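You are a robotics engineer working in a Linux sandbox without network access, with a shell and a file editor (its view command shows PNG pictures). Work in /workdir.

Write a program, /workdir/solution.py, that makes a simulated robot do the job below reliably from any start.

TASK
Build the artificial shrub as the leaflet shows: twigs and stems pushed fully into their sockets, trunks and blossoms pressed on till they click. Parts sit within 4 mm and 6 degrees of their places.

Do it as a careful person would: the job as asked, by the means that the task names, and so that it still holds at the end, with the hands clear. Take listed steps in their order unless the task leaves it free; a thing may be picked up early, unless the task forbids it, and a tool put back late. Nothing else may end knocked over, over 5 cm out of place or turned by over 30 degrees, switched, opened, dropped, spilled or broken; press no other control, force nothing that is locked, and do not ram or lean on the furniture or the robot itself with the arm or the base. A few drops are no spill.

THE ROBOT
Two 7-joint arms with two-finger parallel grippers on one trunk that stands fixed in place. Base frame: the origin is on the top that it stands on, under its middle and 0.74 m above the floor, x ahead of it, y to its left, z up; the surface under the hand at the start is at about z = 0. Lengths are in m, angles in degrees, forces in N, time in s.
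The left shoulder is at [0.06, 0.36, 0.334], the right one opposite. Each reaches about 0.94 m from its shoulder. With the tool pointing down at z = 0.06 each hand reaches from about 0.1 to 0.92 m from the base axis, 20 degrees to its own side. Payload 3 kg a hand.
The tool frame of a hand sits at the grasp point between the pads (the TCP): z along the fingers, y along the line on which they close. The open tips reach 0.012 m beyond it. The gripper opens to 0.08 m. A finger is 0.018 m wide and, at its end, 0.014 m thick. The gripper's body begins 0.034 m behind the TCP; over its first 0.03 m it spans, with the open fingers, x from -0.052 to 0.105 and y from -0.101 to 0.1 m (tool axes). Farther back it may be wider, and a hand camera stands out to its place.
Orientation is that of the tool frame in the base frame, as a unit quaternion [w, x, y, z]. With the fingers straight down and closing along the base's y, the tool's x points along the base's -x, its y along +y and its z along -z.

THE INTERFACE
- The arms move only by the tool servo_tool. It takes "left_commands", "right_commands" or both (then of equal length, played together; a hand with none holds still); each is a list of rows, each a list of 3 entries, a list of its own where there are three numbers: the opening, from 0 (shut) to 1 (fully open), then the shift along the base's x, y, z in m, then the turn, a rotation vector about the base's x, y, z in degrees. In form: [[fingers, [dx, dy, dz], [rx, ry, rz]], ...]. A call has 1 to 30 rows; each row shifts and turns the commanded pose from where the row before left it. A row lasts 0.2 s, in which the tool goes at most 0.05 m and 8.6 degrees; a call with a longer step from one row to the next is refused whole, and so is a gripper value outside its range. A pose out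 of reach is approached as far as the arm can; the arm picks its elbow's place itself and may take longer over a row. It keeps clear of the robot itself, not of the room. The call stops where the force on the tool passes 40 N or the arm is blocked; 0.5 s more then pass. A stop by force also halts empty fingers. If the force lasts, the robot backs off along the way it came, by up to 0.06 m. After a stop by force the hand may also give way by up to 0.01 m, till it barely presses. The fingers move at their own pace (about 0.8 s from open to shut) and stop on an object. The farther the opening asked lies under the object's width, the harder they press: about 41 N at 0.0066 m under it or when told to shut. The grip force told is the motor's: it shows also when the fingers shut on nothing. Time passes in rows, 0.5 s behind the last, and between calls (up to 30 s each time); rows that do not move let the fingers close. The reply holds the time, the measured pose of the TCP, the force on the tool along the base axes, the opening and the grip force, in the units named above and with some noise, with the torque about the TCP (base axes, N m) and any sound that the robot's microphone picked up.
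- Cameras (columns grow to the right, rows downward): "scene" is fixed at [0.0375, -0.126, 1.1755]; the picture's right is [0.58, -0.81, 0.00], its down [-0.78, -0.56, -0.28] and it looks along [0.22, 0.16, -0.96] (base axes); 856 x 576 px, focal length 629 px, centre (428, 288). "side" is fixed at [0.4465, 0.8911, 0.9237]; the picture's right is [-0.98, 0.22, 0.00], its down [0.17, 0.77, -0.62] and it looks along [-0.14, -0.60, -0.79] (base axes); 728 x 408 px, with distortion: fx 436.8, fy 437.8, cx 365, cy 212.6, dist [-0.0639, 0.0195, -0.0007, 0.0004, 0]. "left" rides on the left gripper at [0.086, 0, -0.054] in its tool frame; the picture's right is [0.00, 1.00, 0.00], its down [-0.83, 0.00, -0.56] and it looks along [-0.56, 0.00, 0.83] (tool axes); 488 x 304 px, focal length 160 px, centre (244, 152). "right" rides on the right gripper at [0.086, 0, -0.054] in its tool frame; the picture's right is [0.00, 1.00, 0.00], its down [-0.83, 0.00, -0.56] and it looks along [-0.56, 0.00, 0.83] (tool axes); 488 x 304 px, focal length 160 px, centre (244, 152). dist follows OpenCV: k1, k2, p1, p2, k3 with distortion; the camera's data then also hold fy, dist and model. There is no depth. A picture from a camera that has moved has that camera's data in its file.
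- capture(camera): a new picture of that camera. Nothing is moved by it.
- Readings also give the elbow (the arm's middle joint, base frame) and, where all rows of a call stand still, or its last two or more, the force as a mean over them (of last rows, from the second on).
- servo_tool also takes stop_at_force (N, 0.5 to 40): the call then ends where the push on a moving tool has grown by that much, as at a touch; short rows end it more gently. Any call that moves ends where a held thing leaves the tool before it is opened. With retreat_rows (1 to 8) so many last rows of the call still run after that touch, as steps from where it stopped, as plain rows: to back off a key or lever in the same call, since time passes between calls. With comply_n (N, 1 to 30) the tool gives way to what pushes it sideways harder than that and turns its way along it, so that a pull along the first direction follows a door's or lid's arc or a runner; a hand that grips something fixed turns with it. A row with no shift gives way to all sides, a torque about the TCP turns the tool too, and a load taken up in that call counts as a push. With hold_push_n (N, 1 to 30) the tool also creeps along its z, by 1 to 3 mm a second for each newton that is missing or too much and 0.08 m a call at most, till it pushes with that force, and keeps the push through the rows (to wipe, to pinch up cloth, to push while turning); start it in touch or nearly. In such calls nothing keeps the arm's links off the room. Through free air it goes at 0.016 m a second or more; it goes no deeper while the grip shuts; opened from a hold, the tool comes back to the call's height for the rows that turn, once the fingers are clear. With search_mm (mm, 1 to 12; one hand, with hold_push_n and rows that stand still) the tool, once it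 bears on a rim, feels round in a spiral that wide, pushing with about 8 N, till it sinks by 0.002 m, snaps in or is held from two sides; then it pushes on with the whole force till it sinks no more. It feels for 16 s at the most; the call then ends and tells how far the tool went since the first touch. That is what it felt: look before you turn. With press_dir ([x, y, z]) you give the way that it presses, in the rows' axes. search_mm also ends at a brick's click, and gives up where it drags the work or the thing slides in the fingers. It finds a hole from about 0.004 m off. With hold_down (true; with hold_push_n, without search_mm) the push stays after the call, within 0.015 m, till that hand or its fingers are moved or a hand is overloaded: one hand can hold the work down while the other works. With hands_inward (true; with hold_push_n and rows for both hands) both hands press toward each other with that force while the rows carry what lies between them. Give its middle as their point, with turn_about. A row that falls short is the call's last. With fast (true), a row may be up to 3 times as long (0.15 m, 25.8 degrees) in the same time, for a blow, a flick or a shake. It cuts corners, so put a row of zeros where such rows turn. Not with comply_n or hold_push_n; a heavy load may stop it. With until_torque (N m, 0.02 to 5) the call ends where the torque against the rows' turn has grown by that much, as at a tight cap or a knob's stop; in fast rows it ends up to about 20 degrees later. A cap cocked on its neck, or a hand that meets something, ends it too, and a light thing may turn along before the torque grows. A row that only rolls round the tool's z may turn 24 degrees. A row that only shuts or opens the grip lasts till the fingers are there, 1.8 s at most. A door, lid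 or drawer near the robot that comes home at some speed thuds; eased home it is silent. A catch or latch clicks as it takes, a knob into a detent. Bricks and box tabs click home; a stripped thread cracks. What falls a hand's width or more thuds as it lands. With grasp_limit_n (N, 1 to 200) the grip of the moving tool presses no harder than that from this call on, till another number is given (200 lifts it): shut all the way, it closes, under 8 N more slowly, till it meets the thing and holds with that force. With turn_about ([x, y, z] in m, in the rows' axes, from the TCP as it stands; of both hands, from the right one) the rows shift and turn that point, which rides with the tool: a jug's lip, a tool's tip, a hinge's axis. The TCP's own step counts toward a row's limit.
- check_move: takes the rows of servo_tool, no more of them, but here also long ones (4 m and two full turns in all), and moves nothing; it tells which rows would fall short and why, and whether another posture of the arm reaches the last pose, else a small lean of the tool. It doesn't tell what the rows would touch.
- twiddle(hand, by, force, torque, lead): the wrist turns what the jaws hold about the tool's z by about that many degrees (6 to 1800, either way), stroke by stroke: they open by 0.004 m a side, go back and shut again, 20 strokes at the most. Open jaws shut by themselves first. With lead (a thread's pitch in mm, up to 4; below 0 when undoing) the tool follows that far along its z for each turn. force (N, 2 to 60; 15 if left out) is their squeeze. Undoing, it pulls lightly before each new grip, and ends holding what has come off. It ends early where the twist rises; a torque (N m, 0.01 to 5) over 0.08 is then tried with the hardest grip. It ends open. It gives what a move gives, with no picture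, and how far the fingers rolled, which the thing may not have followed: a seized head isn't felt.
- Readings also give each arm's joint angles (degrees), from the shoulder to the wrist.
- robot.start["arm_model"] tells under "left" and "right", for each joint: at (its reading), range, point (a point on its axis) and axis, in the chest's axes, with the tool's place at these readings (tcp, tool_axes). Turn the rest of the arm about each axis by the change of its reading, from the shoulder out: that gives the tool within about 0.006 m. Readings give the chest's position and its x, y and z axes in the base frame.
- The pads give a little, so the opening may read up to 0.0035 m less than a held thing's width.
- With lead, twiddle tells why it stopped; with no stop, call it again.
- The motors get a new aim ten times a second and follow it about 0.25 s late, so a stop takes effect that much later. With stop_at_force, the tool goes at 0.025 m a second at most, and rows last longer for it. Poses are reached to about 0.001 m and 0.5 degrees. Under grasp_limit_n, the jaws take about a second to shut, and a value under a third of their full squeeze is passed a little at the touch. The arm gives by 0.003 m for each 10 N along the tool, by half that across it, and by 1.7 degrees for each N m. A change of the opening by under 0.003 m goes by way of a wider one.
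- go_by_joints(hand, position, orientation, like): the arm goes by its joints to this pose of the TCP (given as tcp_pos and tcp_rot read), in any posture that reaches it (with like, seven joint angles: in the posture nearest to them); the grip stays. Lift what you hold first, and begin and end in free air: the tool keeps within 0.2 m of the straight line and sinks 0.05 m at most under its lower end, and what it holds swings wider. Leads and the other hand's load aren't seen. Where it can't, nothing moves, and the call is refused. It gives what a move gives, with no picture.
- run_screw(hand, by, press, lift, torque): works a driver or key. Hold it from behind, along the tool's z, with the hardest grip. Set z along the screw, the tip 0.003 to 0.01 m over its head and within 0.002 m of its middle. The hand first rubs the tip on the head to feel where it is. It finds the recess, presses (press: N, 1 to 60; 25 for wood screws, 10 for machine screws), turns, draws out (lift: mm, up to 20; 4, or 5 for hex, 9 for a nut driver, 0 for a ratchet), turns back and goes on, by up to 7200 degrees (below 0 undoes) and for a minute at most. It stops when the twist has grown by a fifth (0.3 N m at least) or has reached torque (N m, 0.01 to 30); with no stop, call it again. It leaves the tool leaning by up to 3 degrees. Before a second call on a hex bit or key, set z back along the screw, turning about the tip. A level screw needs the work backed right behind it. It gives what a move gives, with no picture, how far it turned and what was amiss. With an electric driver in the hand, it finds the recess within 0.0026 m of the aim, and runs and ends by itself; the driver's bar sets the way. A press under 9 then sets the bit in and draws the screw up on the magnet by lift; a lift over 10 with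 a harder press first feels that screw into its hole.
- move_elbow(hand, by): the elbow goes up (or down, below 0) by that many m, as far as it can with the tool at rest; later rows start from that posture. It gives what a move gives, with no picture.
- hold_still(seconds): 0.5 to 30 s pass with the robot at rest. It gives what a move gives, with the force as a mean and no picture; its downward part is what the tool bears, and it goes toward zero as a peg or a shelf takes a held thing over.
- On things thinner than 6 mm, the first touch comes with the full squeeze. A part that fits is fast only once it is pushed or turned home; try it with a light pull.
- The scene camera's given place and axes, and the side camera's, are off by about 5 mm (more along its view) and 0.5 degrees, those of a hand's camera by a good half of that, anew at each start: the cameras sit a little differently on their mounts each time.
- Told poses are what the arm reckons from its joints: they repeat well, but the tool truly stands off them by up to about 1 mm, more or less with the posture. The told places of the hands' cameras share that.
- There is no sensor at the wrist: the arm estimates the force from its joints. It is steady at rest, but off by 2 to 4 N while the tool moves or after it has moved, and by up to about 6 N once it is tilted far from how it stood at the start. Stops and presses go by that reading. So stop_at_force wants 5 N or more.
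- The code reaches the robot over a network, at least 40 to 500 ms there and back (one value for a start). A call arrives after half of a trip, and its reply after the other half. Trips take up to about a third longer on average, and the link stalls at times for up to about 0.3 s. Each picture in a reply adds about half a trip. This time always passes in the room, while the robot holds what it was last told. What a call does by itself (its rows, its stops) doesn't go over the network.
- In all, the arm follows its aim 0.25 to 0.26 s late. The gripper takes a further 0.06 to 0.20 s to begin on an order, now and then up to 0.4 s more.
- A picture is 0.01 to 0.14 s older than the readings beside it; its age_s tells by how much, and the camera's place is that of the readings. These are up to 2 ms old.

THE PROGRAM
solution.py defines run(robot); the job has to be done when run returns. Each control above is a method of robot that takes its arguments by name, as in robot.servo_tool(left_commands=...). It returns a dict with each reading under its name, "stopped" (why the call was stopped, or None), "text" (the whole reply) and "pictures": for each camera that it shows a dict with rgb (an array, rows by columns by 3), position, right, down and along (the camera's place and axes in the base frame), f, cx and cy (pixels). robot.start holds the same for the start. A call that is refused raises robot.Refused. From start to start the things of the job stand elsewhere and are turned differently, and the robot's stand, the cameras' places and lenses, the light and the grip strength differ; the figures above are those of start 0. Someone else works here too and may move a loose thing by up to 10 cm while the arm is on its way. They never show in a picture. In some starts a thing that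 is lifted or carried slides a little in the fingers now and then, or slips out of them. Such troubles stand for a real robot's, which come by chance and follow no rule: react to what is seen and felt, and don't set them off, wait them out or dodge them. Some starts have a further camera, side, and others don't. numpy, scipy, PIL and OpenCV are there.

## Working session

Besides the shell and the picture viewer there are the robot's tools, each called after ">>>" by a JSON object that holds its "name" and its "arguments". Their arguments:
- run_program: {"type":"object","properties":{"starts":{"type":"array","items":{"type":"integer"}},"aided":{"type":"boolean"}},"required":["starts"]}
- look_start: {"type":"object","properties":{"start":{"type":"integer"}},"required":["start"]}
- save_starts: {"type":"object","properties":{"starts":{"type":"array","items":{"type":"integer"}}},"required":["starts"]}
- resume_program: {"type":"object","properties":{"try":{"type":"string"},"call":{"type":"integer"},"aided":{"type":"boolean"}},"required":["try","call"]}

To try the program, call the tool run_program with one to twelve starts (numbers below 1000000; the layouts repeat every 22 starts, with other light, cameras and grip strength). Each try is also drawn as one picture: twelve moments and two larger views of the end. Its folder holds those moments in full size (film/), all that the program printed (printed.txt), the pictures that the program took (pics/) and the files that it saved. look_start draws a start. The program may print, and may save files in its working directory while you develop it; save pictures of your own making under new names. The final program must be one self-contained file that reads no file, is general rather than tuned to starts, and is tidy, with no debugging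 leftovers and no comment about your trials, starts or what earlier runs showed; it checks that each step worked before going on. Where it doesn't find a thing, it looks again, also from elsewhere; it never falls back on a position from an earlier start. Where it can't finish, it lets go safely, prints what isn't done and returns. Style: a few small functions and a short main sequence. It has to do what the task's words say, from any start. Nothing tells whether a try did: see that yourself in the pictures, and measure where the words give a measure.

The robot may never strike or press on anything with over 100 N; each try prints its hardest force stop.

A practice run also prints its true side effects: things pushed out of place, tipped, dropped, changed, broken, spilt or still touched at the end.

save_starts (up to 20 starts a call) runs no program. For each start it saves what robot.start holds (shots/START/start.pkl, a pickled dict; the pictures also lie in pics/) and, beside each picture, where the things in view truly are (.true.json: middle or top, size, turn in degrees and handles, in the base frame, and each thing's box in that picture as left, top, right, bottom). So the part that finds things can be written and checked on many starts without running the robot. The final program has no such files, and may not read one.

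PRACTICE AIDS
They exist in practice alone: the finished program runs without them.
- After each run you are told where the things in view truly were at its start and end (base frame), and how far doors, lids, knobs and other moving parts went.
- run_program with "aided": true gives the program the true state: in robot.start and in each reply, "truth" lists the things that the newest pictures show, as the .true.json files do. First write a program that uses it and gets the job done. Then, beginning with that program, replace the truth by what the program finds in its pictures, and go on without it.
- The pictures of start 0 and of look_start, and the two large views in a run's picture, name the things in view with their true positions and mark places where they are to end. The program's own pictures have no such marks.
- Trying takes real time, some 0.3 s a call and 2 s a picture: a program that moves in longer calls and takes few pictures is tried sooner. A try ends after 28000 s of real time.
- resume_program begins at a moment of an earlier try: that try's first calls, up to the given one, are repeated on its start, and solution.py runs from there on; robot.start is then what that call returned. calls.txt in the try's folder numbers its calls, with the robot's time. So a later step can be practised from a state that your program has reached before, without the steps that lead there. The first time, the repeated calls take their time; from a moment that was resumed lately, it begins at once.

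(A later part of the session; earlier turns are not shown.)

```bash
cd /workdir && cat src/1_*.py src/2_*.py
```

```text
"""Builds the artificial shrub: moss ring, lower trunk, twigs, upper trunk, stems, blossoms.

Poses are 4 x 4 matrices in the base frame; lengths are in m and angles in degrees.
"""
import functools
import itertools
from collections import namedtuple

import cv2
import numpy as np
from scipy import ndimage
from scipy.spatial import cKDTree
from scipy.spatial.transform import Rotation

X, Y, Z = np.eye(3)
CIRCLE = np.array([(np.cos(a), np.sin(a)) for a in np.radians(np.arange(0, 360, 30))])
RANDOM = np.random.default_rng(0)


class Trouble(Exception):
    """A step did not work."""


class NoWay(Trouble):
    """An arm found no way to a place."""


# ---------------------------------------------------------------- geometry

def unit(v):
    return np.asarray(v, float) / np.linalg.norm(v)


def shift(x=0.0, y=0.0, z=0.0):
    pose = np.eye(4)
    pose[:3, 3] = x, y, z
    return pose


def turn(axis, degrees):
    pose = np.eye(4)
    pose[:3, :3] = Rotation.from_rotvec(np.radians(degrees) * np.asarray(axis, float)).as_matrix()
    return pose


def inverse(pose):
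    return np.linalg.inv(pose)


def carry(pose, points):
    """Points given in the frame of the pose, expressed in the outer frame."""
    return np.asarray(points) @ pose[:3, :3].T + pose[:3, 3]


def rotation_between(a, b):
    """Rotation vector, in degrees, that turns pose a into pose b."""
    return np.degrees(Rotation.from_matrix(b[:3, :3] @ a[:3, :3].T).as_rotvec())


def twist_of(pose):
    return np.r_[pose[:3, 3], Rotation.from_matrix(pose[:3, :3]).as_rotvec()]


def angle(u, v):
    return np.degrees(np.arccos(np.clip(unit(u) @ unit(v), -1, 1)))


def thin_out(points, spacing):
    return points[np.unique(np.round(points / spacing).astype(int), axis=0, return_index=True)[1]]


class Frame:
    """A pose that rides on a parent frame. If it has a home, a fit keeps it near that."""

    def __init__(self, local, parent=None, home=None):
        self.local, self.parent, self.home = local, parent, home

    def at(self, view=None):
        """The pose in the base frame: now, or when the view was taken."""
        return self.parent.at(view) @ self.local if self.parent else self.local

    def chain(self, view=None):
        """This frame and those that it rides on, each with its pose."""
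        return [(self, self.at(view))] + (self.parent.chain(view) if self.parent else [])


def play(parent=None):
    """A frame for a small unknown offset."""
    return Frame(np.eye(4), parent, np.eye(4))


def tube(z0, r0, z1, r1, pose=np.eye(4), sides=16):
    """Corners of a cone or cylinder along z, from sizes in mm."""
    a = np.linspace(0, 2 * np.pi, sides, endpoint=False)
    rims = [np.c_[r * np.cos(a), r * np.sin(a), np.full(sides, z)] for z, r in ((z0, r0), (z1, r1))]
    return carry(pose, np.vstack(rims) / 1000)


def hoop(section, count):
    """Convex pieces of a ring with this section of (radius, height) corners in mm."""
    corners = np.insert(np.array(section) / 1000, 1, 0, axis=1)
    return [np.vstack([carry(turn(Z, 360 * k / count), corners) for k in (i, i + 1)]) for i in range(count)]


def box(xs, ys, zs):
    """Corners of a box, from sizes in mm."""
    return np.array(list(itertools.product(xs, ys, zs))) / 1000


def lathe(colour, *profile):
    """Pieces of a round body with this profile of (height, radius) corners in mm."""
    return [(colour, tube(*low, *high)) for low, high in zip(profile, profile[1:]) if high[0] > low[0]]


def leaves(heading, foot, radius, height, width, bend):
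    """A pair of leaves that grow from the axis at the foot's height to a tip at the radius and height, in mm."""
    along = np.array([radius - 2, 0, height - foot])
    outline = [[2, side * w * width / 2, foot] + t * along + unit(np.cross(along, Y)) * bend * 4 * t * (1 - t)
               for t, w in ((0, 0.1), (0.2, 0.7), (0.45, 1), (0.7, 0.75), (1, 0.02)) for side in (-1, 1)]
    return [('green', carry(turn(Z, heading + half), np.array(outline) / 1000)) for half in (0, 180)]


def fill(corners, spacing):
    """Points throughout a convex piece."""
    for _ in range(2 if len(corners) <= 8 else 1):
        steps = np.linspace(0, 1, int(np.linalg.norm(np.ptp(corners, axis=0)) / spacing) + 2)[:, None, None, None]
        seeds = corners[::len(corners) // 64 + 1]
        corners = thin_out((seeds[:, None] * steps + seeds[None] * (1 - steps)).reshape(-1, 3), spacing)
    return corners


# ---------------------------------------------------------------- the parts
# Each part's frame has its origin at the lower end and z along its axis.

def branch(heading, lean, radius, height):
    """Frame at the mouth of a socket, with z pointing out of it."""
    return turn(Z, heading) @ shift(radius, 0, height) @ turn(Y, lean)


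def sockets(mouths):
    return [piece for mouth in mouths for piece in
            (('brown', tube(-35, 6.7, 0, 7.85, mouth)), ('black', tube(0, 4.3, 0.05, 4.3, mouth)))]


TWIG_MOUTHS = [branch(h, 62, 0.0349, 0.0546) for h in (0, 180)] + [branch(h, 52, 0.0309, 0.088) for h in (90, 270)]
STEM_MOUTHS = [branch(h, 48, 0.0294, 0.0504) for h in (0, 180)] + [shift(z=0.0797)]
PAGE = shift(y=-0.0965) @ turn(X, -29.5)
FIGURES = [(x, 9, (102, 152)) for x in (-152, -50, 51)] + [(-100, 12, (18, 80)), (102, 5, (20, 80)),
                                                          (102, 32, (44, 54)), (43, 38, (90, 96))]
SLOT = box((-6.7, 6.7), (-4.3, 4.3), (80,))
SHAFT = (0, 3.8), (21.6, 3.8), (21.6, 5.9), (45.4, 5.8), (52, 2.7)

PARTS = 'ring', 'lower', 'twig', 'upper', 'stem', 'blossom'
KEYED, SQUAT, LEAFY = ('lower', 'upper'), ('ring', 'blossom'), ('twig', 'stem')
SHAPES = {
    'planter': [('grey', tube(0, 55, 66, 67, sides=32)), ('brown', tube(68.5, 61, 68.6, 61, sides=32)),
                ('yellow', tube(68.6, 11.9, 80, 11.9)), ('black', SLOT)]
    + [('grey', piece) for piece in hoop([(61, 68.6), (61, 70), (66.8, 70), (66.8, 66)], 32)],
    'ring': [('green', piece) for piece in hoop([(15.5, 0), (15.5, 13.6), (26.9, 13.6), (29, 8.5), (28, 0)], 16)],
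    'lower': [('grey', box((-6.5, 6.5), (-4, 4), (0, 22))), ('black', box((-6.9, 6.9), (-4.4, 4.4), (106,)))]
    + lathe('brown', (22, 11.9), (31, 10.4), (81, 9.6), (86, 11.4), (106, 11.3)) + sockets(TWIG_MOUTHS),
    'upper': [('grey', box((-6.6, 6.6), (-4.1, 4.1), (0, 16))), ('black', tube(0, 4.3, 0.05, 4.3, STEM_MOUTHS[2]))]
    + lathe('brown', (16, 10.3), (22, 9.1), (55, 7.8), (79.7, 7.6)) + sockets(STEM_MOUTHS[:2]),
    'twig': lathe('brown', *SHAFT, (112, 2.7)) + leaves(0, 54, 38.7, 77.2, 24.3, 4.9)
    + leaves(90, 65.8, 39.5, 98, 27.6, 5.5) + leaves(0, 81.4, 37.6, 119.3, 28.7, 5.9)
    + leaves(90, 95.2, 32.2, 135.4, 27.6, 5.7) + leaves(0, 107.6, 17.5, 153.3, 25.4, 5.4),
    'stem': lathe('green', *SHAFT, (73.8, 2.7), (77.4, 5.5), (79.3, 5.5)) + lathe('grey', (79.3, 3), (88.5, 3))
    + leaves(0, 52.9, 36, 62.5, 20.1, 3.7) + leaves(90, 59.6, 34.8, 65.7, 19.1, 3.5),
    'blossom': lathe('green', (0, 11.5), (14.6, 11)) + lathe('pink', (14, 18), (17.2, 22.7), (24.1, 16.2))
    + lathe('yellow', (26.2, 4.2), (28, 2.7)),
    'twig block': [('wood', box((x, x + 40), (-25, 25), (0, 26))) for x in range(-160, 160, 40)],
    'stem block': [('wood', box((x, x + 46), (-25, 25), (0, 26))) for x in range(-115, 115, 46)],
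    'trunk block': [('wood', box((x, x + 34), (-35, 35), (0, 30))) for x in range(-85, 85, 34)],
    'leaflet': [('grey', carry(PAGE, box((x, x + 35), (0,), (z, z + 38)))) for x in range(-210, 210, 35) for z in range(0, 304, 38)]
    + [('ink', carry(PAGE, box((x - w, x + w), (0,), zs))) for x, w, zs in FIGURES],
}
CLOUDS = {kind: thin_out(np.vstack([fill(c, 0.003) for _, c in shape]), 0.003) for kind, shape in SHAPES.items()}
CORNERS = {kind: np.vstack([corners for _, corners in shape]) for kind, shape in SHAPES.items()}
ENDS = {kind: np.cumsum([len(corners) for _, corners in shape]) for kind, shape in SHAPES.items()}
Joint = namedtuple('Joint', 'host seats depth')
# For each part: what it goes into or onto, its seats there, and over how long a way it is engaged.
JOINTS = {'ring': Joint('planter', [shift(z=0.0668)], 0.0135),
          'lower': Joint('planter', [shift(z=0.0584)], 0.022),
          'twig': Joint('lower', [mouth @ shift(z=-0.0191) for mouth in TWIG_MOUTHS], 0.0202),
          'upper': Joint('lower', [shift(z=0.09)], 0.016),
          'stem': Joint('upper', [mouth @ shift(z=-0.0191) for mouth in STEM_MOUTHS], 0.0202),
          'blossom': Joint('stem', [shift(z=0.0803)], 0.009)}


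class Thing(Frame):
    def __init__(self, kind, local, parent=None):
        super().__init__(local, parent)
        self.kind, self.sunk, self.seat, self.tried, self.moves = kind, 0.0, None, [], 0

    def cloud(self):
        return carry(self.at(), CLOUDS[self.kind])

    def mount(self, seat, spin):
        """Note that the part is in this seat."""
        self.seat, self.parent = seat, seat.parent
        self.local = self.home = seat.local @ turn(Z, spin)
        self.sunk = 0 if self.kind in SQUAT else JOINTS[self.kind].depth + 0.002

    def loosen(self):
        """Note that the part is neither held nor seated."""
        self.local, self.parent, self.seat, self.home = self.at(), None, None, None

    def is_home(self):
        offset = inverse(self.home) @ self.local
        return np.linalg.norm(offset[:3, 3]) < 0.0035 and angle(offset[:3, 2], Z) < 7

    def stands(self):
        """Whether it stands upright on the table. If so, its pose is made exactly so."""
        if self.parent or abs(self.local[2, 3]) > 0.005 or angle(self.local[:3, 2], Z) > (12 if self.kind in SQUAT else 5):
            return False
        middle = carry(self.local, CLOUDS[self.kind].mean(0)[2] * Z)
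        self.local = shift(*middle[:2]) @ turn(Z, np.degrees(np.arctan2(*self.local[1::-1, 0])))
        return True

    def with_riders(self, things):
        """This thing and all that is built on it."""
        return [thing for thing in things if thing is self or self in dict(thing.chain())]


def open_seats(things, kind):
    """The empty seats for a kind of part, on the planter and on what is built already."""
    hosts = [thing for thing in things if thing.kind == JOINTS[kind].host and (thing.seat or thing.kind == 'planter')]
    return [Frame(seat, host) for host in hosts for seat in JOINTS[kind].seats
            if not any(thing.seat and thing.parent is host and thing.seat.local is seat for thing in things)]


def yet_to_come(things):
    """Stand-ins for the parts that the shrub still lacks."""
    ghosts = []
    for kind in PARTS:
        for seat in open_seats(things + ghosts, kind):
            ghosts.append(Thing(kind, None))
            ghosts[-1].mount(seat, 0)
    return ghosts
```

```bash
cd /workdir && cat src/3_*.py
```

```text
# ---------------------------------------------------------------- the arms

DOWN = turn(Y, 180)
LEAST_WRIST_BEND = 6
STIFFNESS = 3000
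LEVERS = np.radians([0.65, 0.65, 0.5, 0.55, 0.35, 0.35, 0.12])
Plan = namedtuple('Plan', 'cost posture tag')
UPPER_ARM, FOREARM, WRIST_TO_TCP = np.array([[0.0825, 0, 0.316], [-0.0825, 0, 0.384], [-0.088, 0, 0.207]])
POLE = np.vstack([np.linspace((-0.015, 0, 0.08, 0.025), (-0.17, 0, 0.8, 0.025), 24), (-0.15, 0, 0.88, 0.12),
                  np.linspace((-0.12, 0, 0.087, 0.03), (0.052, 0, 0.087, 0.03), 9), (0, 0, 0.02, 0.055), (0, 0, 0.05, 0.045)])


def about(axis, radians):
    """Rotation matrices about one axis."""
    cross, radians = np.cross(np.eye(3), axis), radians[:, None, None]
    return np.eye(3) + np.sin(radians) * cross + (1 - np.cos(radians)) * (cross @ cross)


def camera_pose(picture):
    pose = shift(*picture['position'])
    pose[:3, :3] = Rotation.from_matrix(np.transpose([picture[k] for k in ('right', 'down', 'along')])).as_matrix()
    return pose


def hand_balls(width):
    """The hand as balls (x, y, z, radius) in the tool frame."""
    balls = [(x, y, -0.046, 0.013) for x in (-0.008, 0.008) for y in np.linspace(-0.09, 0.09, 11)]
    balls += [(0, y, -0.063, 0.026) for y in np.linspace(-0.078, 0.078, 7)]
    balls += [(0, y, -0.088, 0.03) for y in np.linspace(-0.075, 0.075, 7)]
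    balls += [(-0.038, 0, -0.056, 0.019), (-0.038, 0, -0.072, 0.019), (0.093, 0, -0.065, 0.019),
              (0.066, 0, -0.076, 0.009), (0.048, 0, -0.083, 0.009), (0, 0.07, -0.125, 0.03), (0, -0.07, -0.125, 0.03)]
    balls += [(0, 0, z, 0.048) for z in (-0.14, -0.175, -0.21, -0.25)]
    for side in (-1, 1):
        balls += [(x, side * (width / 2 + 0.007), z, 0.0072) for x in (-0.003, 0.003) for z in (0.0055, -0.004)]
        balls += [(0, side * (width / 2 + 0.013), -0.016, 0.011), (0, side * (width / 2 + 0.017), -0.027, 0.012)]
    return np.array(balls)


@functools.cache
def part_balls(kind):
    points = thin_out(CLOUDS[kind], 0.01)
    return np.c_[points, np.full(len(points), 0.002)]


def gap_between(a, b):
    """Least gap between two sets of balls; the first may be a stack of sets."""
    distance = np.sqrt(np.maximum((a[..., :3] ** 2).sum(-1)[..., None] + (b[..., :3] ** 2).sum(-1)[..., None, :]
                                  - 2 * a[..., :3] @ np.swapaxes(b[..., :3], -1, -2), 0))
    return (distance - a[..., 3, None] - b[..., None, :, 3]).min((-1, -2))


class Obstacles:
    """What a hand has to keep clear of: the table, the room round it, points on things, and the rest of the robot."""

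    def __init__(self, points, balls, floor=0.0):
        self.tree, self.balls, self.floor = cKDTree(points), balls, floor

    def gap(self, balls):
        x, y, z, radius = np.moveaxis(balls, -1, 0)
        things = self.tree.query(balls[..., :3], distance_upper_bound=0.1)[0] - 0.001
        room = np.maximum(np.minimum(0.45 - abs(x - 0.3), 0.9 - abs(y)), z - 0.3)
        return (np.minimum(np.minimum(things, room), z - self.floor + 0.002) - radius).min(-1)


class Arm:
    def __init__(self, robot, name):
        self.robot, self.name = robot, name
        model = robot.start['arm_model'][name]
        self.low, self.high = np.array(model['range'], float).T
        self.low[5] = LEAST_WRIST_BEND
        self.shoulder = np.add(robot.start['chest position'], model['point'][0])
        self.mirror = np.sign(model['axis'][0][2])
        self.signs = np.where(np.arange(7) % 2, 1, self.mirror)
        self.opening, self.load, self.grey, self.slack = 1.0, None, None, play()
        self.grip = play(self)
        self.read(robot.start)
        self.aim = self.pose
        self.camera = Frame(inverse(self.pose) @ camera_pose(robot.start['pictures'][name]), self)

    def at(self, view=None):
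        """The tool's true pose: the told one, with the slack by which it is off in this posture."""
        pose, slack = view.tools[self] if view else (self.pose, self.slack)
        return pose @ slack.local

    def chain(self, view=None):
        return [(view.tools[self][1] if view else self.slack, self.at(view))]

    def read(self, reply):
        self.pose = shift(*reply[self.name + '_tcp_pos'])
        self.pose[:3, :3] = Rotation.from_quat(np.roll(reply[self.name + '_tcp_rot'], -1)).as_matrix()
        self.joints = np.array(reply[self.name + '_joint angles'])
        self.width = reply[self.name + '_grip_width']
        self.force = np.array(reply[self.name + '_contact_force'])
        return reply

    def postures(self, pose):
        """All joint angles that reach the pose, on a grid of the last joint."""
        a7 = np.radians(np.arange(self.low[6] + 2, self.high[6], 4)) * self.mirror
        r6 = pose[:3, :3] @ about(Z, -a7)
        wrist = pose[:3, 3] - r6 @ WRIST_TO_TCP - self.shoulder
        l1, l2 = np.linalg.norm(UPPER_ARM), np.linalg.norm(FOREARM)
        with np.errstate(invalid='ignore', divide='ignore'):
            a4 = (np.arccos(((wrist ** 2).sum(1) - l1 ** 2 - l2 ** 2) / (2 * l1 * l2))
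                  + np.arcsin(UPPER_ARM[0] / l1) - np.arcsin(FOREARM[0] / l2))
            ux = UPPER_ARM[0] * np.cos(a4) - UPPER_ARM[2] * np.sin(a4) + FOREARM[0]
            uz = UPPER_ARM[0] * np.sin(a4) + UPPER_ARM[2] * np.cos(a4) + FOREARM[2]
            v = np.einsum('nji,nj->ni', r6, wrist)
            a5 = np.arcsin(-v[:, 1] / ux)
        found = np.flatnonzero(np.isfinite(a5))
        if not len(found):
            return np.empty((0, 7))
        a5 = np.r_[a5[found], np.pi - a5[found]]
        a4, a7, r6, ux, uz, v = (value[np.r_[found, found]] for value in (a4, a7, r6, ux, uz, v))
        a6 = np.arctan2(ux * np.cos(a5), uz) - np.arctan2(v[:, 0], v[:, 2])
        r3 = r6 @ about(Y, -a6) @ about(Z, -a5) @ about(Y, -a4)
        a1, a2 = np.arctan2(r3[:, 1, 2], r3[:, 0, 2]), np.arccos(np.clip(r3[:, 2, 2], -1, 1))
        a3 = np.arctan2(r3[:, 2, 1], -r3[:, 2, 0])
        q = np.vstack([np.c_[a1, a2, a3, a4, a5, a6, a7], np.c_[a1 + np.pi, -a2, a3 + np.pi, a4, a5, a6, a7]])
        middle = (self.low + self.high) / 2
        q = (np.degrees(q) * self.signs - middle + 180) % 360 - 180 + middle
        return q[self.leeway(q) > 3]

    def leeway(self, q):
        return np.minimum(q - self.low, self.high - q).min(-1)

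    def body(self, q):
        """For each row of joint angles: the tool's pose, and balls for the column, upper arm and forearm."""
        a = np.radians(np.atleast_2d(q)) * self.signs
        r2 = about(Z, a[:, 0]) @ about(Y, a[:, 1])
        r3 = r2 @ about(Z, a[:, 2])
        r4 = r3 @ about(Y, a[:, 3])
        r5 = r4 @ about(Z, a[:, 4])
        r6 = r5 @ about(Y, a[:, 5])
        shoulder = np.tile(self.shoulder, (len(a), 1))
        elbow = shoulder + r3 @ UPPER_ARM
        wrist = elbow + r4 @ FOREARM
        tool = np.tile(np.eye(4), (len(a), 1, 1))
        tool[:, :3, :3], tool[:, :3, 3] = r6 @ about(Z, a[:, 6]), wrist + r6 @ WRIST_TO_TCP

        def balls(origin, axes, *rows):
            rows = np.array(rows) * (1, self.mirror, 1, 1)
            return np.dstack([origin[:, None] + rows[:, :3] @ np.swapaxes(axes, 1, 2), np.tile(rows[:, 3], (len(a), 1))])

        column = balls(shoulder, np.tile(np.eye(3), (len(a), 1, 1)), (-0.07, 0, -0.3, 0.09), (0, 0, -0.29, 0.075),
                       (0, 0, -0.23, 0.065), (0, 0, -0.17, 0.06), (0, 0, -0.11, 0.062), (0, 0, -0.06, 0.065))
        turret = balls(shoulder, about(Z, a[:, 0]), (0, -0.07, 0, 0.062), (0, 0.07, 0, 0.062), (0, 0, 0, 0.06))
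        upper = np.hstack([balls(shoulder, r2, (0, 0.03, 0.07, 0.06), (0, 0, 0.13, 0.06), (0, 0, 0.19, 0.06)),
                           balls(elbow, r3, (-0.06, 0, -0.07, 0.062), (0, -0.055, 0, 0.06), (0, 0.055, 0, 0.06),
                                 (0, 0, 0, 0.06))])
        fore = np.hstack([balls(wrist, r5, (0, 0, -0.3, 0.062), (0, 0, -0.24, 0.06), (0, 0.03, -0.19, 0.055),
                                (0, 0.07, -0.14, 0.04), (0, 0.08, -0.1, 0.04), (0, 0.08, -0.05, 0.045),
                                (0, 0.075, 0, 0.055), (0, 0.01, 0, 0.053)),
                          balls(wrist, r6, (-0.045, 0, 0, 0.052))])
        return tool, np.hstack([column, turret]), upper, fore

    def held(self):
        """The load's pose in the tool frame."""
        return self.grip.local @ self.load.local

    def own_balls(self):
        """The hand and its load as balls in the tool frame."""
        hand = hand_balls(self.width)
        return np.vstack([hand, placed(self.held(), part_balls(self.load.kind))]) if self.load else hand

    def all_balls(self, joints, berth=0.0):
        """The arm and the hand as balls, those of the arm larger by the berth."""
        tool, *links = self.body(joints)
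        balls = np.hstack([*links, placed(tool, hand_balls(self.width))])[0]
        balls[balls[:, 3] >= 0.04, 3] += berth
        return balls

    def gaps(self, q, balls, obstacles):
        """The least gap, for each row of joint angles, with these balls riding on the tool.

        Gaps to the robot itself have their margins taken off already, and so count tenfold.
        """
        tool, column, upper, fore = self.body(q)
        hand = placed(tool, balls)
        own = np.min([gap_between(np.hstack([upper, fore, hand]), obstacles.balls) - 0.004,
                      gap_between(hand, np.hstack([column, upper])) - 0.03, gap_between(fore[:, 3:], column) - 0.02,
                      gap_between(hand[:, balls[:, 2] > -0.12], fore[:, :6]) + 0.02], axis=0)
        return np.min([obstacles.gap(hand), obstacles.gap(np.hstack([upper[:, 3:], fore])) - 0.012, 10 * own], axis=0)

    def plan(self, poses, balls, obstacles, margin, tag=None):
        """The best way through poses that follow each other closely, or None."""
        room = obstacles.gap(placed(np.array(poses), balls)).min()
        q = self.postures(poses[0]) if room > margin else ()
        if not len(q):
            return None
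        cost = np.abs(q - self.joints).mean(1) / 200 - self.body(q)[2][:, -1, 2] + 60 * max(0.012 - room, 0)
        chain = [q]
        for pose in poses[1:]:
            options = self.postures(pose)
            if not len(options):
                return None
            distance = np.abs(q[:, None] - options).max(-1)
            q = options[distance.argmin(1)]
            cost += np.where(distance.min(1) > 30, np.inf, distance.min(1) / 100)
            chain.append(q)
        chain = np.array(chain)
        cost += np.maximum(20 - self.leeway(chain).min(0), 0) ** 2 / 200
        best = [i for i in np.argsort(cost)[:48:3] if np.isfinite(cost[i])]
        for some in filter(None, (best[:2], best[2:])):
            gaps = self.gaps(chain[:, some].reshape(-1, 7), balls, obstacles).reshape(len(poses), -1).min(0)
            costs = cost[some] + 20 * np.maximum(min(room, 0.03) - gaps, 0) + np.where(gaps > margin, 0, np.inf)
            if np.isfinite(costs.min()):
                return Plan(costs.min(), chain[0, some[costs.argmin()]], tag)
        return None

    def route(self, goal, obstacles, effort):
        """Joint waypoints to the goal, by growing a tree from each end and shortening what they find."""
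        balls, ends = self.own_balls(), np.array([self.joints, goal])
        end_gaps = self.gaps(ends, balls, obstacles) - 0.002

        def advance(a, b):
            """The farthest point on the line from a to b that is reached with the margin."""
            q = np.linspace(a, b, int(joint_distance(a, b) / 0.015) + 2)
            needed = np.minimum((end_gaps + 0.05 * joint_distance(q[:, None], ends)).min(1), margin)
            for i in range(1, len(q), 8):
                blocked = self.gaps(q[i:i + 8], balls, obstacles) < needed[i:i + 8]
                if blocked.any():
                    return q[i + blocked.argmax() - 1]
            return b

        trees = [[[ends[0]]], [[ends[1]]]]
        aim = ends[0]
        for step in range(effort):
            margin, paths = max(0.03 - step / 10000, 0.008), []
            for tree in trees[::1 if step % 2 else -1]:
                paths.append(tree[joint_distance(np.array([path[-1] for path in tree]), aim).argmin()])
                aim, wanted = advance(paths[-1][-1], aim), aim
                if joint_distance(aim, paths[-1][-1]) > 0:
                    tree.append(paths[-1] + [aim])
            if aim is wanted:
                way = paths[0] + [aim] + paths[1][::-1]
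                log('  route', step) if step > 60 else 0  #dbg
                return shorten(way if step % 2 else way[::-1], lambda a, b: advance(a, b) is b)[1:]
            tree = trees[step % 2]
            aim = np.clip(RANDOM.normal(tree[RANDOM.integers(len(tree))][-1], RANDOM.choice((8, 20, 50))), self.low + 4, self.high - 4)
        raise NoWay(f'there is no free way for the {self.name} arm')

    def travel(self, goal, obstacles, effort=2000):
        """Go by the joints to a posture, round the obstacles."""
        for _ in range(8):
            if all(self.follow(q, obstacles) for q in self.route(goal, obstacles, effort)):
                return
            if np.abs(self.body(goal)[0][0] - self.pose).max() < 0.002:
                return
        raise NoWay(f'the {self.name} arm did not get to its place')

    def follow(self, goal, obstacles):
        """Hop along the line to a posture, in shorter hops near things. Tells whether the arm kept to the line."""
        path = np.linspace(self.joints, goal, int(np.abs(goal - self.joints).max() / 5) + 2)
        tools, _, _, forearms = self.body(path)
        room = obstacles.gap(placed(tools, self.own_balls()))
        at = 0
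        while at < len(path) - 1:
            end = at + 1
            while end + 1 < len(path) and is_direct(tools[at:end + 2, :3, 3]) and 5 * (end - at) < 20 + 1200 * room[at:end + 2].min():
                end += 1
            while not self.hop(tools[end], path[end]):
                if end == at + 1:
                    self.move(tools[end], 0.04)
                    break
                end = (at + end + 1) // 2
            at = end
            if np.abs(self.body(self.joints)[3] - forearms[at]).max() > 0.03:
                log('off', self.name, path[at].round(), self.joints.round())  #dbg
                return False
        return True

    def hop(self, pose, like):
        """Go by the joints to a pose, in a posture like this one. Tells whether the robot agreed to."""
        try:
            reply = self.robot.go_by_joints(hand=self.name, position=pose[:3, 3].tolist(), like=like.tolist(),
                                            orientation=np.roll(Rotation.from_matrix(pose[:3, :3]).as_quat(), 1).tolist())
        except self.robot.Refused:
            log('refused', self.joints, like.round())  #dbg
            return False
        self.slack, self.aim = play(), pose
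        self.take_in(reply)
        return True

    def take_in(self, reply, may_stop=False):
        self.read(reply)
        if reply['stopped']:
            self.aim = self.pose
            if not may_stop:
                raise Trouble(f'the {self.name} arm was stopped')
        return reply

    def servo(self, way, spin=0 * Z, rows=1, **options):
        """Shift and turn the commanded pose, in equal rows."""
        steps = np.diff(np.round(np.linspace(0 * Z, way, rows + 1), 4), axis=0)
        spins = np.diff(np.round(np.linspace(0 * Z, spin, rows + 1), 1), axis=0)
        commands = [[self.opening, step.tolist(), spin.tolist()] for step, spin in zip(steps, spins)]
        place = self.aim[:3, 3] + steps.sum(0)
        self.aim = turn(spins.sum(0), 1) @ self.aim
        self.aim[:3, 3] = place
        return self.take_in(self.robot.servo_tool(**{self.name + '_commands': commands}, **options), 'stop_at_force' in options)

    def move(self, pose, step):
        """Move the tool straight through free air to a told pose. Returns by how much it missed."""
        way, spin = pose[:3, 3] - self.aim[:3, 3], rotation_between(self.aim, pose)
        self.servo(way, spin, int(min(max(np.linalg.norm(way) / step, np.linalg.norm(spin) / 6) + 1, 30)))
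        miss = max(np.linalg.norm(self.lag()), np.linalg.norm(rotation_between(self.aim, self.pose)) / 600)
        if miss > 0.0012:
            log('    miss', (self.lag() * 1000).round(1), rotation_between(self.aim, self.pose).round(1))  #dbg
            self.aim = self.pose
        return miss

    def glide(self, pose, step=0.03):
        """Move the tool straight through free air, and make sure that it got there."""
        pose = pose @ inverse(self.slack.local)
        if self.move(pose, step) > 0.0012 and self.move(pose, step) > 0.004:
            raise Trouble(f'the {self.name} arm fell short')

    def lag(self):
        """How far the tool is held back from where it was told to go."""
        return self.aim[:3, 3] - self.pose[:3, 3]

    def set_fingers(self, width, **options):
        self.opening = float(np.clip(width / 0.08, 0, 1))
        self.servo(0 * Z, **options)


def cheapest(options):
    return min(filter(None, options), key=lambda option: option.cost, default=None)


def joint_distance(a, b):
    return np.linalg.norm((a - b) * LEVERS, axis=-1)


def is_direct(path):
    """Whether a hop may take this path of the tool."""
    strays = np.linalg.norm(path - np.linspace(path[0], path[-1], len(path)), axis=1).max()
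    return strays < 0.1 and path[:, 2].min() > min(path[0, 2], path[-1, 2]) - 0.03


def placed(poses, balls):
    """The balls of a frame at its pose, or at each of its poses."""
    centres = balls[:, :3] @ np.swapaxes(poses[..., :3, :3], -1, -2) + poses[..., None, :3, 3]
    return np.concatenate([centres, 0 * centres[..., :1] + balls[:, 3:]], -1)


def shorten(way, free):
    for _ in range(2):
        dense = [q for a, b in zip(way, way[1:]) for q in (a, (a + b) / 2)] + [way[-1]]
        way, at = [dense[0]], 0
        while at < len(dense) - 1:
            at = next(i for i in range(len(dense) - 1, at, -1) if i == at + 1 or free(dense[at], dense[i]))
            way.append(dense[at])
        way.reverse()
    return way
```

```bash
cd /workdir && cat src/4_*.py src/5_*.py
```

```text
# ---------------------------------------------------------------- seeing

PLAIN, CLEAR = 0.3, 0.55


def ramp(value, low, high):
    return np.clip((value - low) / (high - low), 0, 1)


def sample(image, pixels):
    pixels = np.asarray(pixels, np.float32) - 0.5
    return cv2.remap(image, pixels[..., 0], pixels[..., 1], cv2.INTER_LINEAR, borderMode=cv2.BORDER_REPLICATE)


def overlaps(pixels, window):
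    return ((pixels.max(-2) > window[0]) & (pixels.min(-2) < window[1])).all(-1)


class View:
    """A picture of a hand's camera, with where the robot was when it was taken."""

    def __init__(self, picture, arm, arms):
        self.arm, self.focal = arm, picture['f']
        self.centre = np.array([picture['cx'], picture['cy']])
        self.tools, self.camera = {a: (a.pose, a.slack) for a in arms}, arm.camera
        self.image = picture['rgb'].astype(np.float32)
        self.size = np.array(self.image.shape[1::-1])
        self.balls = np.vstack([POLE] + [a.all_balls(a.joints) for a in arms])
        self.logs = np.log(cv2.GaussianBlur(self.image, (0, 0), 0.6) + 6)
        self.colours = None

    def project(self, points):
        """Pixels and depths of points."""
        local = carry(inverse(self.camera.at(self)), points)
        return self.centre + self.focal * local[..., :2] / np.maximum(local[..., 2:], 0.005), local[..., 2]

    def inside(self, pixels, depth):
        return (depth > 0.02) & (pixels > 3).all(-1) & (pixels < self.size - 3).all(-1)

    def table_logs(self):
        """The colours seen where the middle of the table lies."""
        pixels, depth = self.project(np.mgrid[0.15:0.5:0.01, -0.45:0.45:0.01, 0:1].reshape(3, -1).T)
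        return self.logs[tuple(pixels[self.inside(pixels, depth)].astype(int).T[::-1])]

    def colour(self, name):
        """How much each pixel looks like this colour, judged against the grey of the table."""
        if self.colours is None:
            red, green, blue = np.moveaxis(self.logs - self.arm.grey, 2, 0)
            u, v, light = red - green, blue - green, (red + green + blue) / 3
            warm = ramp(np.minimum(u, -v), 0.04, 0.13)
            self.colours = {'green': ramp(-u - 0.35 * v, 0.08, 0.24), 'pink': ramp(u + v, 0.2, 0.45), 'warm': warm,
                            'brown': warm * ramp(light, -0.15, -0.55), 'wood': warm * ramp(light, -0.9, -0.4),
                            'yellow': ramp(-v, 0.2, 0.5), 'black': ramp(light, -0.3, -2.5)}
            self.colours['grey'] = 1 - np.max([self.colours[c] for c in ('green', 'pink', 'warm')], axis=0)
            self.colours['ink'] = ramp(cv2.medianBlur(np.uint8(light * 50 + 190), 15) - (light * 50 + 190), 1, 8)
            wide = cv2.morphologyEx(self.colours['brown'], cv2.MORPH_OPEN, np.ones((25, 25)))
            self.colours['bark'] = self.colours['brown'] - 0.7 * wide
        return self.colours[name].astype(np.float32)

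    def robot_pieces(self, window):
        """The outlines of the balls that stand for the robot."""
        rays, radii = self.balls[:, :3] - self.camera.at(self)[:3, 3], self.balls[:, 3] + 0.002
        distance = np.linalg.norm(rays, axis=1)
        side = np.cross(rays, (0.3, 0.5, 0.8))
        axes = np.stack([side, np.cross(rays / distance[:, None], side)], 1) / np.linalg.norm(side, axis=1)[:, None, None]
        widths = radii / np.sqrt(np.maximum(1 - (radii / distance) ** 2, 0.1))
        pixels, depth = self.project(self.balls[:, None, :3] + CIRCLE @ axes * widths[:, None, None])
        shown = overlaps(pixels, window) & (depth.max(1) > 0.02) & (distance > np.maximum(radii, 0.035))
        return [(distance[i], None, 'robot', None, cv2.convexHull(np.float32(pixels[i]))[:, 0])
                for i in np.flatnonzero(shown)]

    def draw(self, things, window=None):
        """The pieces of the things from far to near, and a double-size map of which one each pixel shows."""
        window = (0, self.size) if window is None else window
        pieces, eye = self.robot_pieces(window), self.camera.at(self)[:3, 3]
        for thing in things:
            points = carry(thing.at(self), CORNERS[thing.kind])
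            pixels, depth = self.project(points)
            if not overlaps(pixels, window):
                continue
            distance = np.linalg.norm(points - eye, axis=1)
            for (colour, corners), end in zip(SHAPES[thing.kind], ENDS[thing.kind]):
                own = np.s_[end - len(corners):end]
                if depth[own].min() > 0.012 and corners[:, 2].max() > thing.sunk:
                    hull = cv2.convexHull(pixels[own].astype(np.float32), returnPoints=False)[:, 0]
                    far = distance[own].mean() if thing.kind in PARTS else distance[own].max()
                    pieces.append((far, thing, colour, corners[hull], pixels[own][hull]))
        pieces.sort(key=lambda piece: -piece[0])
        labels = np.full(2 * self.size[::-1], -1, np.int16)
        for i, piece in enumerate(pieces):
            cv2.fillConvexPoly(labels, np.round(piece[4] * 16 - 4).astype(np.int32), i, shift=3)
        return pieces, labels

    def outlines(self, wanted, things):
        """For each wanted thing, its visible outline: points in its frame, normals in the picture, and colours."""
        pixels, depth = self.project(np.vstack([carry(thing.at(self), CORNERS[thing.kind]) for thing in wanted]))
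        pixels = pixels[self.inside(pixels, depth)]
        if not len(pixels):
            return []
        pieces, labels = self.draw(things, (pixels.min(0) - 9, pixels.max(0) + 9))
        colours = np.array([piece[2] for piece in pieces] + ['table'])
        found = {}
        for i, (_, thing, colour, corners, pixels) in enumerate(pieces):
            if thing not in wanted:
                continue
            sides = np.roll(pixels, -1, 0) - pixels
            lengths = np.linalg.norm(sides, axis=1) + 1e-9
            at = np.interp(np.arange(0.7, lengths.sum(), 1.5), np.r_[0, lengths.cumsum()], np.arange(len(sides) + 1))
            side, part = at.astype(int), at[:, None] % 1
            points = corners[side] + part * (np.roll(corners, -1, 0) - corners)[side]
            normals = (sides[:, ::-1] * (1, -1) / lengths[:, None])[side]
            where, depth = self.project(carry(thing.at(self), points))
            shown = self.inside(where, depth)
            within, beyond, farther = (labels[tuple(((where + d * normals) * 2 * shown[:, None]).astype(int).T[::-1])]
                                       for d in (-0.7, 0.7, 1.8))
            shown &= (colours[within] == colour) & (beyond < i)
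            for label in (beyond, farther):
                shown &= (colours[label] != colour) & (colours[label] != 'robot')
            found.setdefault((thing, colour), []).append(np.c_[points, normals][shown])
        return [(thing, colour, np.vstack(rows)) for (thing, colour), rows in found.items() if sum(map(len, rows))]

    def edges(self, pixels, normals, colour, reach):
        """How far along each normal the edge of a patch of this colour lies, and how plain it is."""
        offsets = np.arange(-reach - 2, reach + 2.1, 0.5)
        lines = pixels[:, None] + offsets[:, None] * normals[:, None]
        aside = 0.7 * normals[:, None, ::-1] * (1, -1)
        values = (sample(self.image, lines + aside) + sample(self.image, lines - aside)) / 2
        alike = sample(self.colour('warm' if colour in ('brown', 'wood') else colour), lines)
        step = values[:, 5:-3] - values[:, 3:-5]
        contrast = np.linalg.norm(step, axis=2)
        score = contrast / (values[:, :-8] + values[:, 8:] + 50).mean(2)
        score *= (0.15 + alike[:, 1:-7]) * (1.3 - alike[:, 7:-1]) * np.exp(-0.5 * (offsets[4:-4] / reach) ** 2)
        if colour in ('brown', 'green', 'black'):
            score *= np.where(step.sum(2) > 0, 1, 0.3)
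        peak = (contrast[:, 1:-1] >= contrast[:, :-2]) & (contrast[:, 1:-1] > contrast[:, 2:])
        score = score[:, 1:-1] * peak
        row, best = np.arange(len(score)), score.argmax(1)
        before, top, after = (contrast[row, best + k] for k in range(3))
        fraction = np.clip((before - after) / (before - 2 * top + after - 1e-6) / 2, -0.5, 0.5)
        return offsets[5:-5][best] + fraction / 2, ramp(score[row, best], 0.02, 0.16)


def fit(views, wanted, things, free, reaches=(6, 4, 3, 2, 2), with_slack=True):
    """Move the free frames till the outlines of the wanted things lie on the edges in the views.

    free gives, for each frame, how far it may be off along and about its own axes, in mm and degrees.
    Returns the share of the outline that has an edge on it.
    """
    slacks = {slack: (0.5, 0.1) for view in views for _, slack in view.tools.values() if with_slack}
    free = {**slacks, **free}
    spread = np.concatenate([np.r_[np.ones(3) * mm / 1000, np.ones(3) * np.radians(deg)] for mm, deg in free.values()])
    slots = {frame: np.s_[6 * i:6 * i + 6] for i, frame in enumerate(free)}
    moved = np.concatenate([np.zeros(6) if f.home is None else twist_of(inverse(f.home) @ f.local) for f in free]) / spread
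    for reach in reaches:
        rows, misses, weights = [np.empty((0, len(spread)))], [[]], [[]]
        for view in views:
            eye = view.camera.at(view)
            for thing, colour, outline in view.outlines(wanted, things):
                points, normals = carry(thing.at(view), outline[:, :3]), outline[:, 3:]
                pixels, depth = view.project(points)
                miss, weight = view.edges(pixels, normals, colour, reach)
                slope = np.c_[normals * view.focal, -(normals * (pixels - view.centre)).sum(1)] / depth[:, None] @ eye[:3, :3].T
                row = np.zeros((len(points), len(spread)))
                for sign, start in ((1, thing), (-1, view.camera)):
                    for frame, pose in start.chain(view):
                        if frame in slots:
                            row[:, slots[frame]] += sign * np.hstack([slope @ pose[:3, :3],
                                                                      np.cross(points - pose[:3, 3], slope) @ pose[:3, :3]])
                rows.append(row * spread)
                misses.append(miss)
                weights.append(weight)
        rows, misses, weights = np.vstack(rows), np.concatenate(misses), np.concatenate(weights)
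        step = np.zeros(len(spread))
        for width in (2, 1, 0.5, 0.35):
            weighted = rows.T * weights / (1 + ((misses - rows @ step) / (width * reach)) ** 2) ** 2
            normal = weighted @ rows + np.eye(len(spread))
            step = np.linalg.solve(normal, weighted @ misses - moved)
        moved += step
        for frame, slot in slots.items():
            twist = (step * spread)[slot]
            frame.local = frame.local @ shift(*twist[:3]) @ turn(twist[3:], np.degrees(1))
    return (weights * (np.abs(misses - rows @ step) < 0.9)).sum() / (len(weights) + 20)


def settle(views, thing, things, guesses=(), spread=(4, 6), enough=CLEAR):
    """Fit a thing from its own pose, and while that is poor from each guess and from around the best.

    Returns the share of its outline that the views bear out.
    """
    def attempt(local):
        thing.local = local
        return fit(views, thing.with_riders(things), things, {thing: spread}, (4, 3, 2), with_slack=False), thing.local

    def best():
        return max(tried, key=lambda result: result[0] + 0.05 * (result is tried[0]))

    tried = [attempt(thing.local)]
    tried += (attempt(guess) for guess in guesses if best()[0] < enough)
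    middle = shift(*CLOUDS[thing.kind].mean(0))
    for scale in np.linspace(0, 1, 4):
        if 0.1 < best()[0] < CLEAR:
            move, spin = RANDOM.normal(0, scale, (2, 3))
            tried.append(attempt(best()[1] @ middle @ shift(*move * spread[0] / 2000) @ turn(spin, spread[1]) @ inverse(middle)))
    log('    settle', thing.kind, np.round([t[0] for t in tried], 2))  #dbg
    share, thing.local = best()
    return share


def spins_of(thing):
    """The poses that a thing would have if it were turned about its axis."""
    return [thing.local @ turn(Z, spin) for spin in (20, -20, 40, -40, 60, -60, 80, -80)]


# ---------------------------------------------------------------- finding

CHANNELS = 'green', 'bark', 'pink', 'warm', 'ink'
TABLE = np.array([(-0.04, -0.8, -0.004), (0.7, 0.8, 0.172)])
STOCK = {'planter': 1, 'twig': 4, 'ring': 1, 'stem': 3, 'blossom': 3, 'twig block': 1, 'stem block': 1,
         'trunk block': 1, 'lower': 1, 'upper': 1, 'leaflet': 1}
USUAL_SCORE = {'planter': 0.75, 'twig': 0.42, 'ring': 0.75, 'stem': 0.45, 'blossom': 0.7, 'twig block': 0.75,
               'stem block': 0.75, 'trunk block': 0.75, 'lower': 0.48, 'upper': 0.52, 'leaflet': 0.35}
LOOK_ALIKES = {'twig': [turn(Z, 90) @ shift(z=z) for z in (-0.018, 0.018)], 'stem': [turn(Z, 90)], 'lower': [turn(Z, 90)],
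               'blossom': [shift(z=0.036) @ DOWN]}


def template(kind):
    """Points on a thing and beside it, with the channel that each is looked up in and its weight."""
    channel_of = {'green': 0, 'brown': 3 if kind == 'planter' else 1, 'pink': 2, 'wood': 3, 'ink': 4}
    pieces = [(fill(corners, 0.004), channel_of[colour]) for colour, corners in SHAPES[kind] if colour in channel_of]
    body = np.vstack([np.c_[points, np.full(len(points), channel)] for points, channel in pieces])
    if kind == 'blossom':
        body = body[body[:, 3] == 2]
    on = RANDOM.permutation(body)[:240]
    beside = body[RANDOM.integers(len(body), size=8000)]
    beside[:, :2] += 0.014 * CIRCLE[RANDOM.integers(12, size=8000)]
    beside = beside[cKDTree(body[:, :3]).query(beside[:, :3])[0] > 0.009][:160]
    weights = np.r_[np.full(len(on), 1 / len(on)), np.full(len(beside), -1 / len(beside))]
    return np.vstack([on, beside])[:, :3], np.vstack([on, beside])[:, 3].astype(int), weights


TEMPLATES = {kind: template(kind) for kind in SHAPES}


class Volume:
    """How much each place in a box looks like each colour, in all the views in which nothing known hides it."""
    STEP = 0.004

    def __init__(self, views, known, box=TABLE):
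        self.views, self.known = views, list(known)
        self.origin, self.size = box[0], np.round((box[1] - box[0]) / self.STEP).astype(int)
        sums = np.zeros((2, *self.size[::-1], 3), np.float32)
        for view in views:
            clear = cv2.erode(np.float32(view.draw(known)[1][::2, ::2] < 0), np.ones((3, 3)))
            layers = [np.log(view.colour(name) * 0.85 + 0.15) * clear for name in CHANNELS] + [clear]
            images = cv2.merge(layers[:3]), cv2.merge(layers[3:])
            lens = np.c_[np.diag((view.focal, view.focal, 0))[:, :2], (*view.centre - 0.5, 1), 0 * Z]
            matrix = lens @ inverse(view.camera.at(view)) @ shift(*self.origin) @ np.diag((self.STEP,) * 3 + (1,))
            depth = matrix[2, 0] * np.arange(self.size[0]) + matrix[2, 1] * np.arange(self.size[1])[:, None]
            for k in range(self.size[2]):
                plane = np.c_[matrix[:, :2], matrix[:, 3] + k * matrix[:, 2]]
                for total, image in zip(sums[:, k], images):
                    layer = cv2.warpPerspective(image, plane, self.size[:2], flags=cv2.INTER_LINEAR | cv2.WARP_INVERSE_MAP)
                    cv2.accumulate(layer, total, np.uint8(depth + plane[2, 2] > 0.03))
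        seen = sums[1, ..., 2:]
        logs = (np.concatenate([sums[0], sums[1, ..., :2]], 3) - 0.6) / (seen + 0.3)
        self.values = np.where(seen > 1.9, (np.exp(logs) - 0.15) / 0.85, 0)
        for thing in known:
            self.erase(thing)

    def cells(self, points):
        index = np.clip(((points - self.origin) / self.STEP + 0.5).astype(int), 0, self.size - 1)
        return index[..., 2], index[..., 1], index[..., 0]

    def erase(self, thing):
        """Take out what a thing accounts for."""
        around = thin_out(thing.cloud(), self.STEP)[:, None] + np.mgrid[-1:2, -1:2, -1:2].reshape(3, -1).T * 0.006
        self.values[self.cells(around)] = 0

    def score(self, kind, turns, places):
        """How well the kind of thing fits at each of these poses."""
        points, channels, weights = TEMPLATES[kind]
        points = points @ np.swapaxes(turns, -1, -2) + places[..., None, :]
        return self.values[(*self.cells(points), channels)] @ weights

    def search(self, kind):
        """The best fitting thing of a kind that rests on something, and its score."""
        points, channels, weights = TEMPLATES[kind]
        main = np.bincount(channels[weights > 0]).argmax()
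        anchors, corners = points[(channels == main) & (weights > 0)], thin_out(CORNERS[kind], 0.006)
        middle, count = anchors.mean(0), 5000
        hot = np.argwhere(self.values[..., main] > 0.4)[:, ::-1] * self.STEP + self.origin
        if not len(hot):
            return None, 0
        tumbles = (np.arange(count) % 2 == 0) & (kind in PARTS)
        turns = np.where(tumbles[:, None, None], Rotation.random(count, RANDOM).as_matrix(), about(Z, RANDOM.uniform(0, 7, count)))
        places = RANDOM.choice(hot, count) - np.einsum('nij,nj->ni', turns, RANDOM.choice(anchors, count))
        places[:, 2] = -(turns[:, 2] @ corners.T).min(1)
        scores = self.score(kind, turns, places)
        for step, scale in enumerate(np.geomspace(1, 0.08, 22)):
            keep = np.argsort(-scores)[:max(int(120 * 0.87 ** step), 10)]
            turns, places, scores, tumbles = turns[keep], places[keep], scores[keep], tumbles[keep]
            noise = RANDOM.normal(0, scale, (2, 12, len(keep), 3))
            spins = noise[0] * np.where(tumbles[:, None], 0.3, Z * (0.4 if kind in PARTS else 0.12))
            new_turns = Rotation.from_rotvec(spins.reshape(-1, 3)).as_matrix().reshape(12, -1, 3, 3) @ turns
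            new_places = places + (turns - new_turns) @ middle + noise[1] * 0.008
            lowest = (new_turns[..., 2, :] @ corners.T).min(2) + new_places[..., 2]
            new_places[..., 2] += np.clip(lowest, 0, 0.07 * (kind in PARTS)) - lowest
            new_scores = self.score(kind, new_turns, new_places) - 0.03 * tumbles
            best = new_scores.argmax(0), np.arange(len(keep))
            better = new_scores[best] > scores
            for old, new in ((turns, new_turns), (places, new_places), (scores, new_scores)):
                old[better] = new[best][better]
        pose = shift(*places[scores.argmax()])
        pose[:3, :3] = turns[scores.argmax()]
        return Thing(kind, pose), scores.max()

    def pick_out(self, kinds):
        """Things of these kinds, the best fitting first, as far as the edges in the views bear them out."""
        found, best, kinds = [], {}, list(kinds)
        for _ in range(len(kinds) + 6):
            best.update({kind: self.search(kind) for kind in dict.fromkeys(kinds) if kind not in best})
            kind = max(best, key=lambda k: best[k][1] / USUAL_SCORE[k], default=None)
            if not kind or best[kind][1] < (0.35 if kind in PARTS else 0.5) * USUAL_SCORE[kind]:
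                break
            thing, thing.score = best[kind]  #dbg
            thing = best.pop(kind)[0]
            self.erase(thing)
            if kind == 'ring' and thing.local[2, 2] < 0:
                thing.local = thing.local @ shift(z=0.0136) @ DOWN
            guesses, things = [thing.local @ change for change in LOOK_ALIKES.get(kind, ())], self.known + found + [thing]
            if kind not in PARTS or settle(nearest(self.views, thing), thing, things, guesses, enough=1) > PLAIN:
                found.append(thing)
                kinds.remove(kind)
            best = {k: (t, s) for k, (t, s) in best.items()
                    if t is None or self.score(k, t.local[:3, :3], t.local[:3, 3]) > s - 0.02}
        return found


def nearest(views, thing, count=6):
    """The views that show a thing from nearest by."""
    middle = thing.cloud().mean(0)
    showing = [view for view in views if view.inside(*view.project(middle))]
    return sorted(showing, key=lambda view: np.linalg.norm(view.camera.at(view)[:3, 3] - middle))[:count]
```

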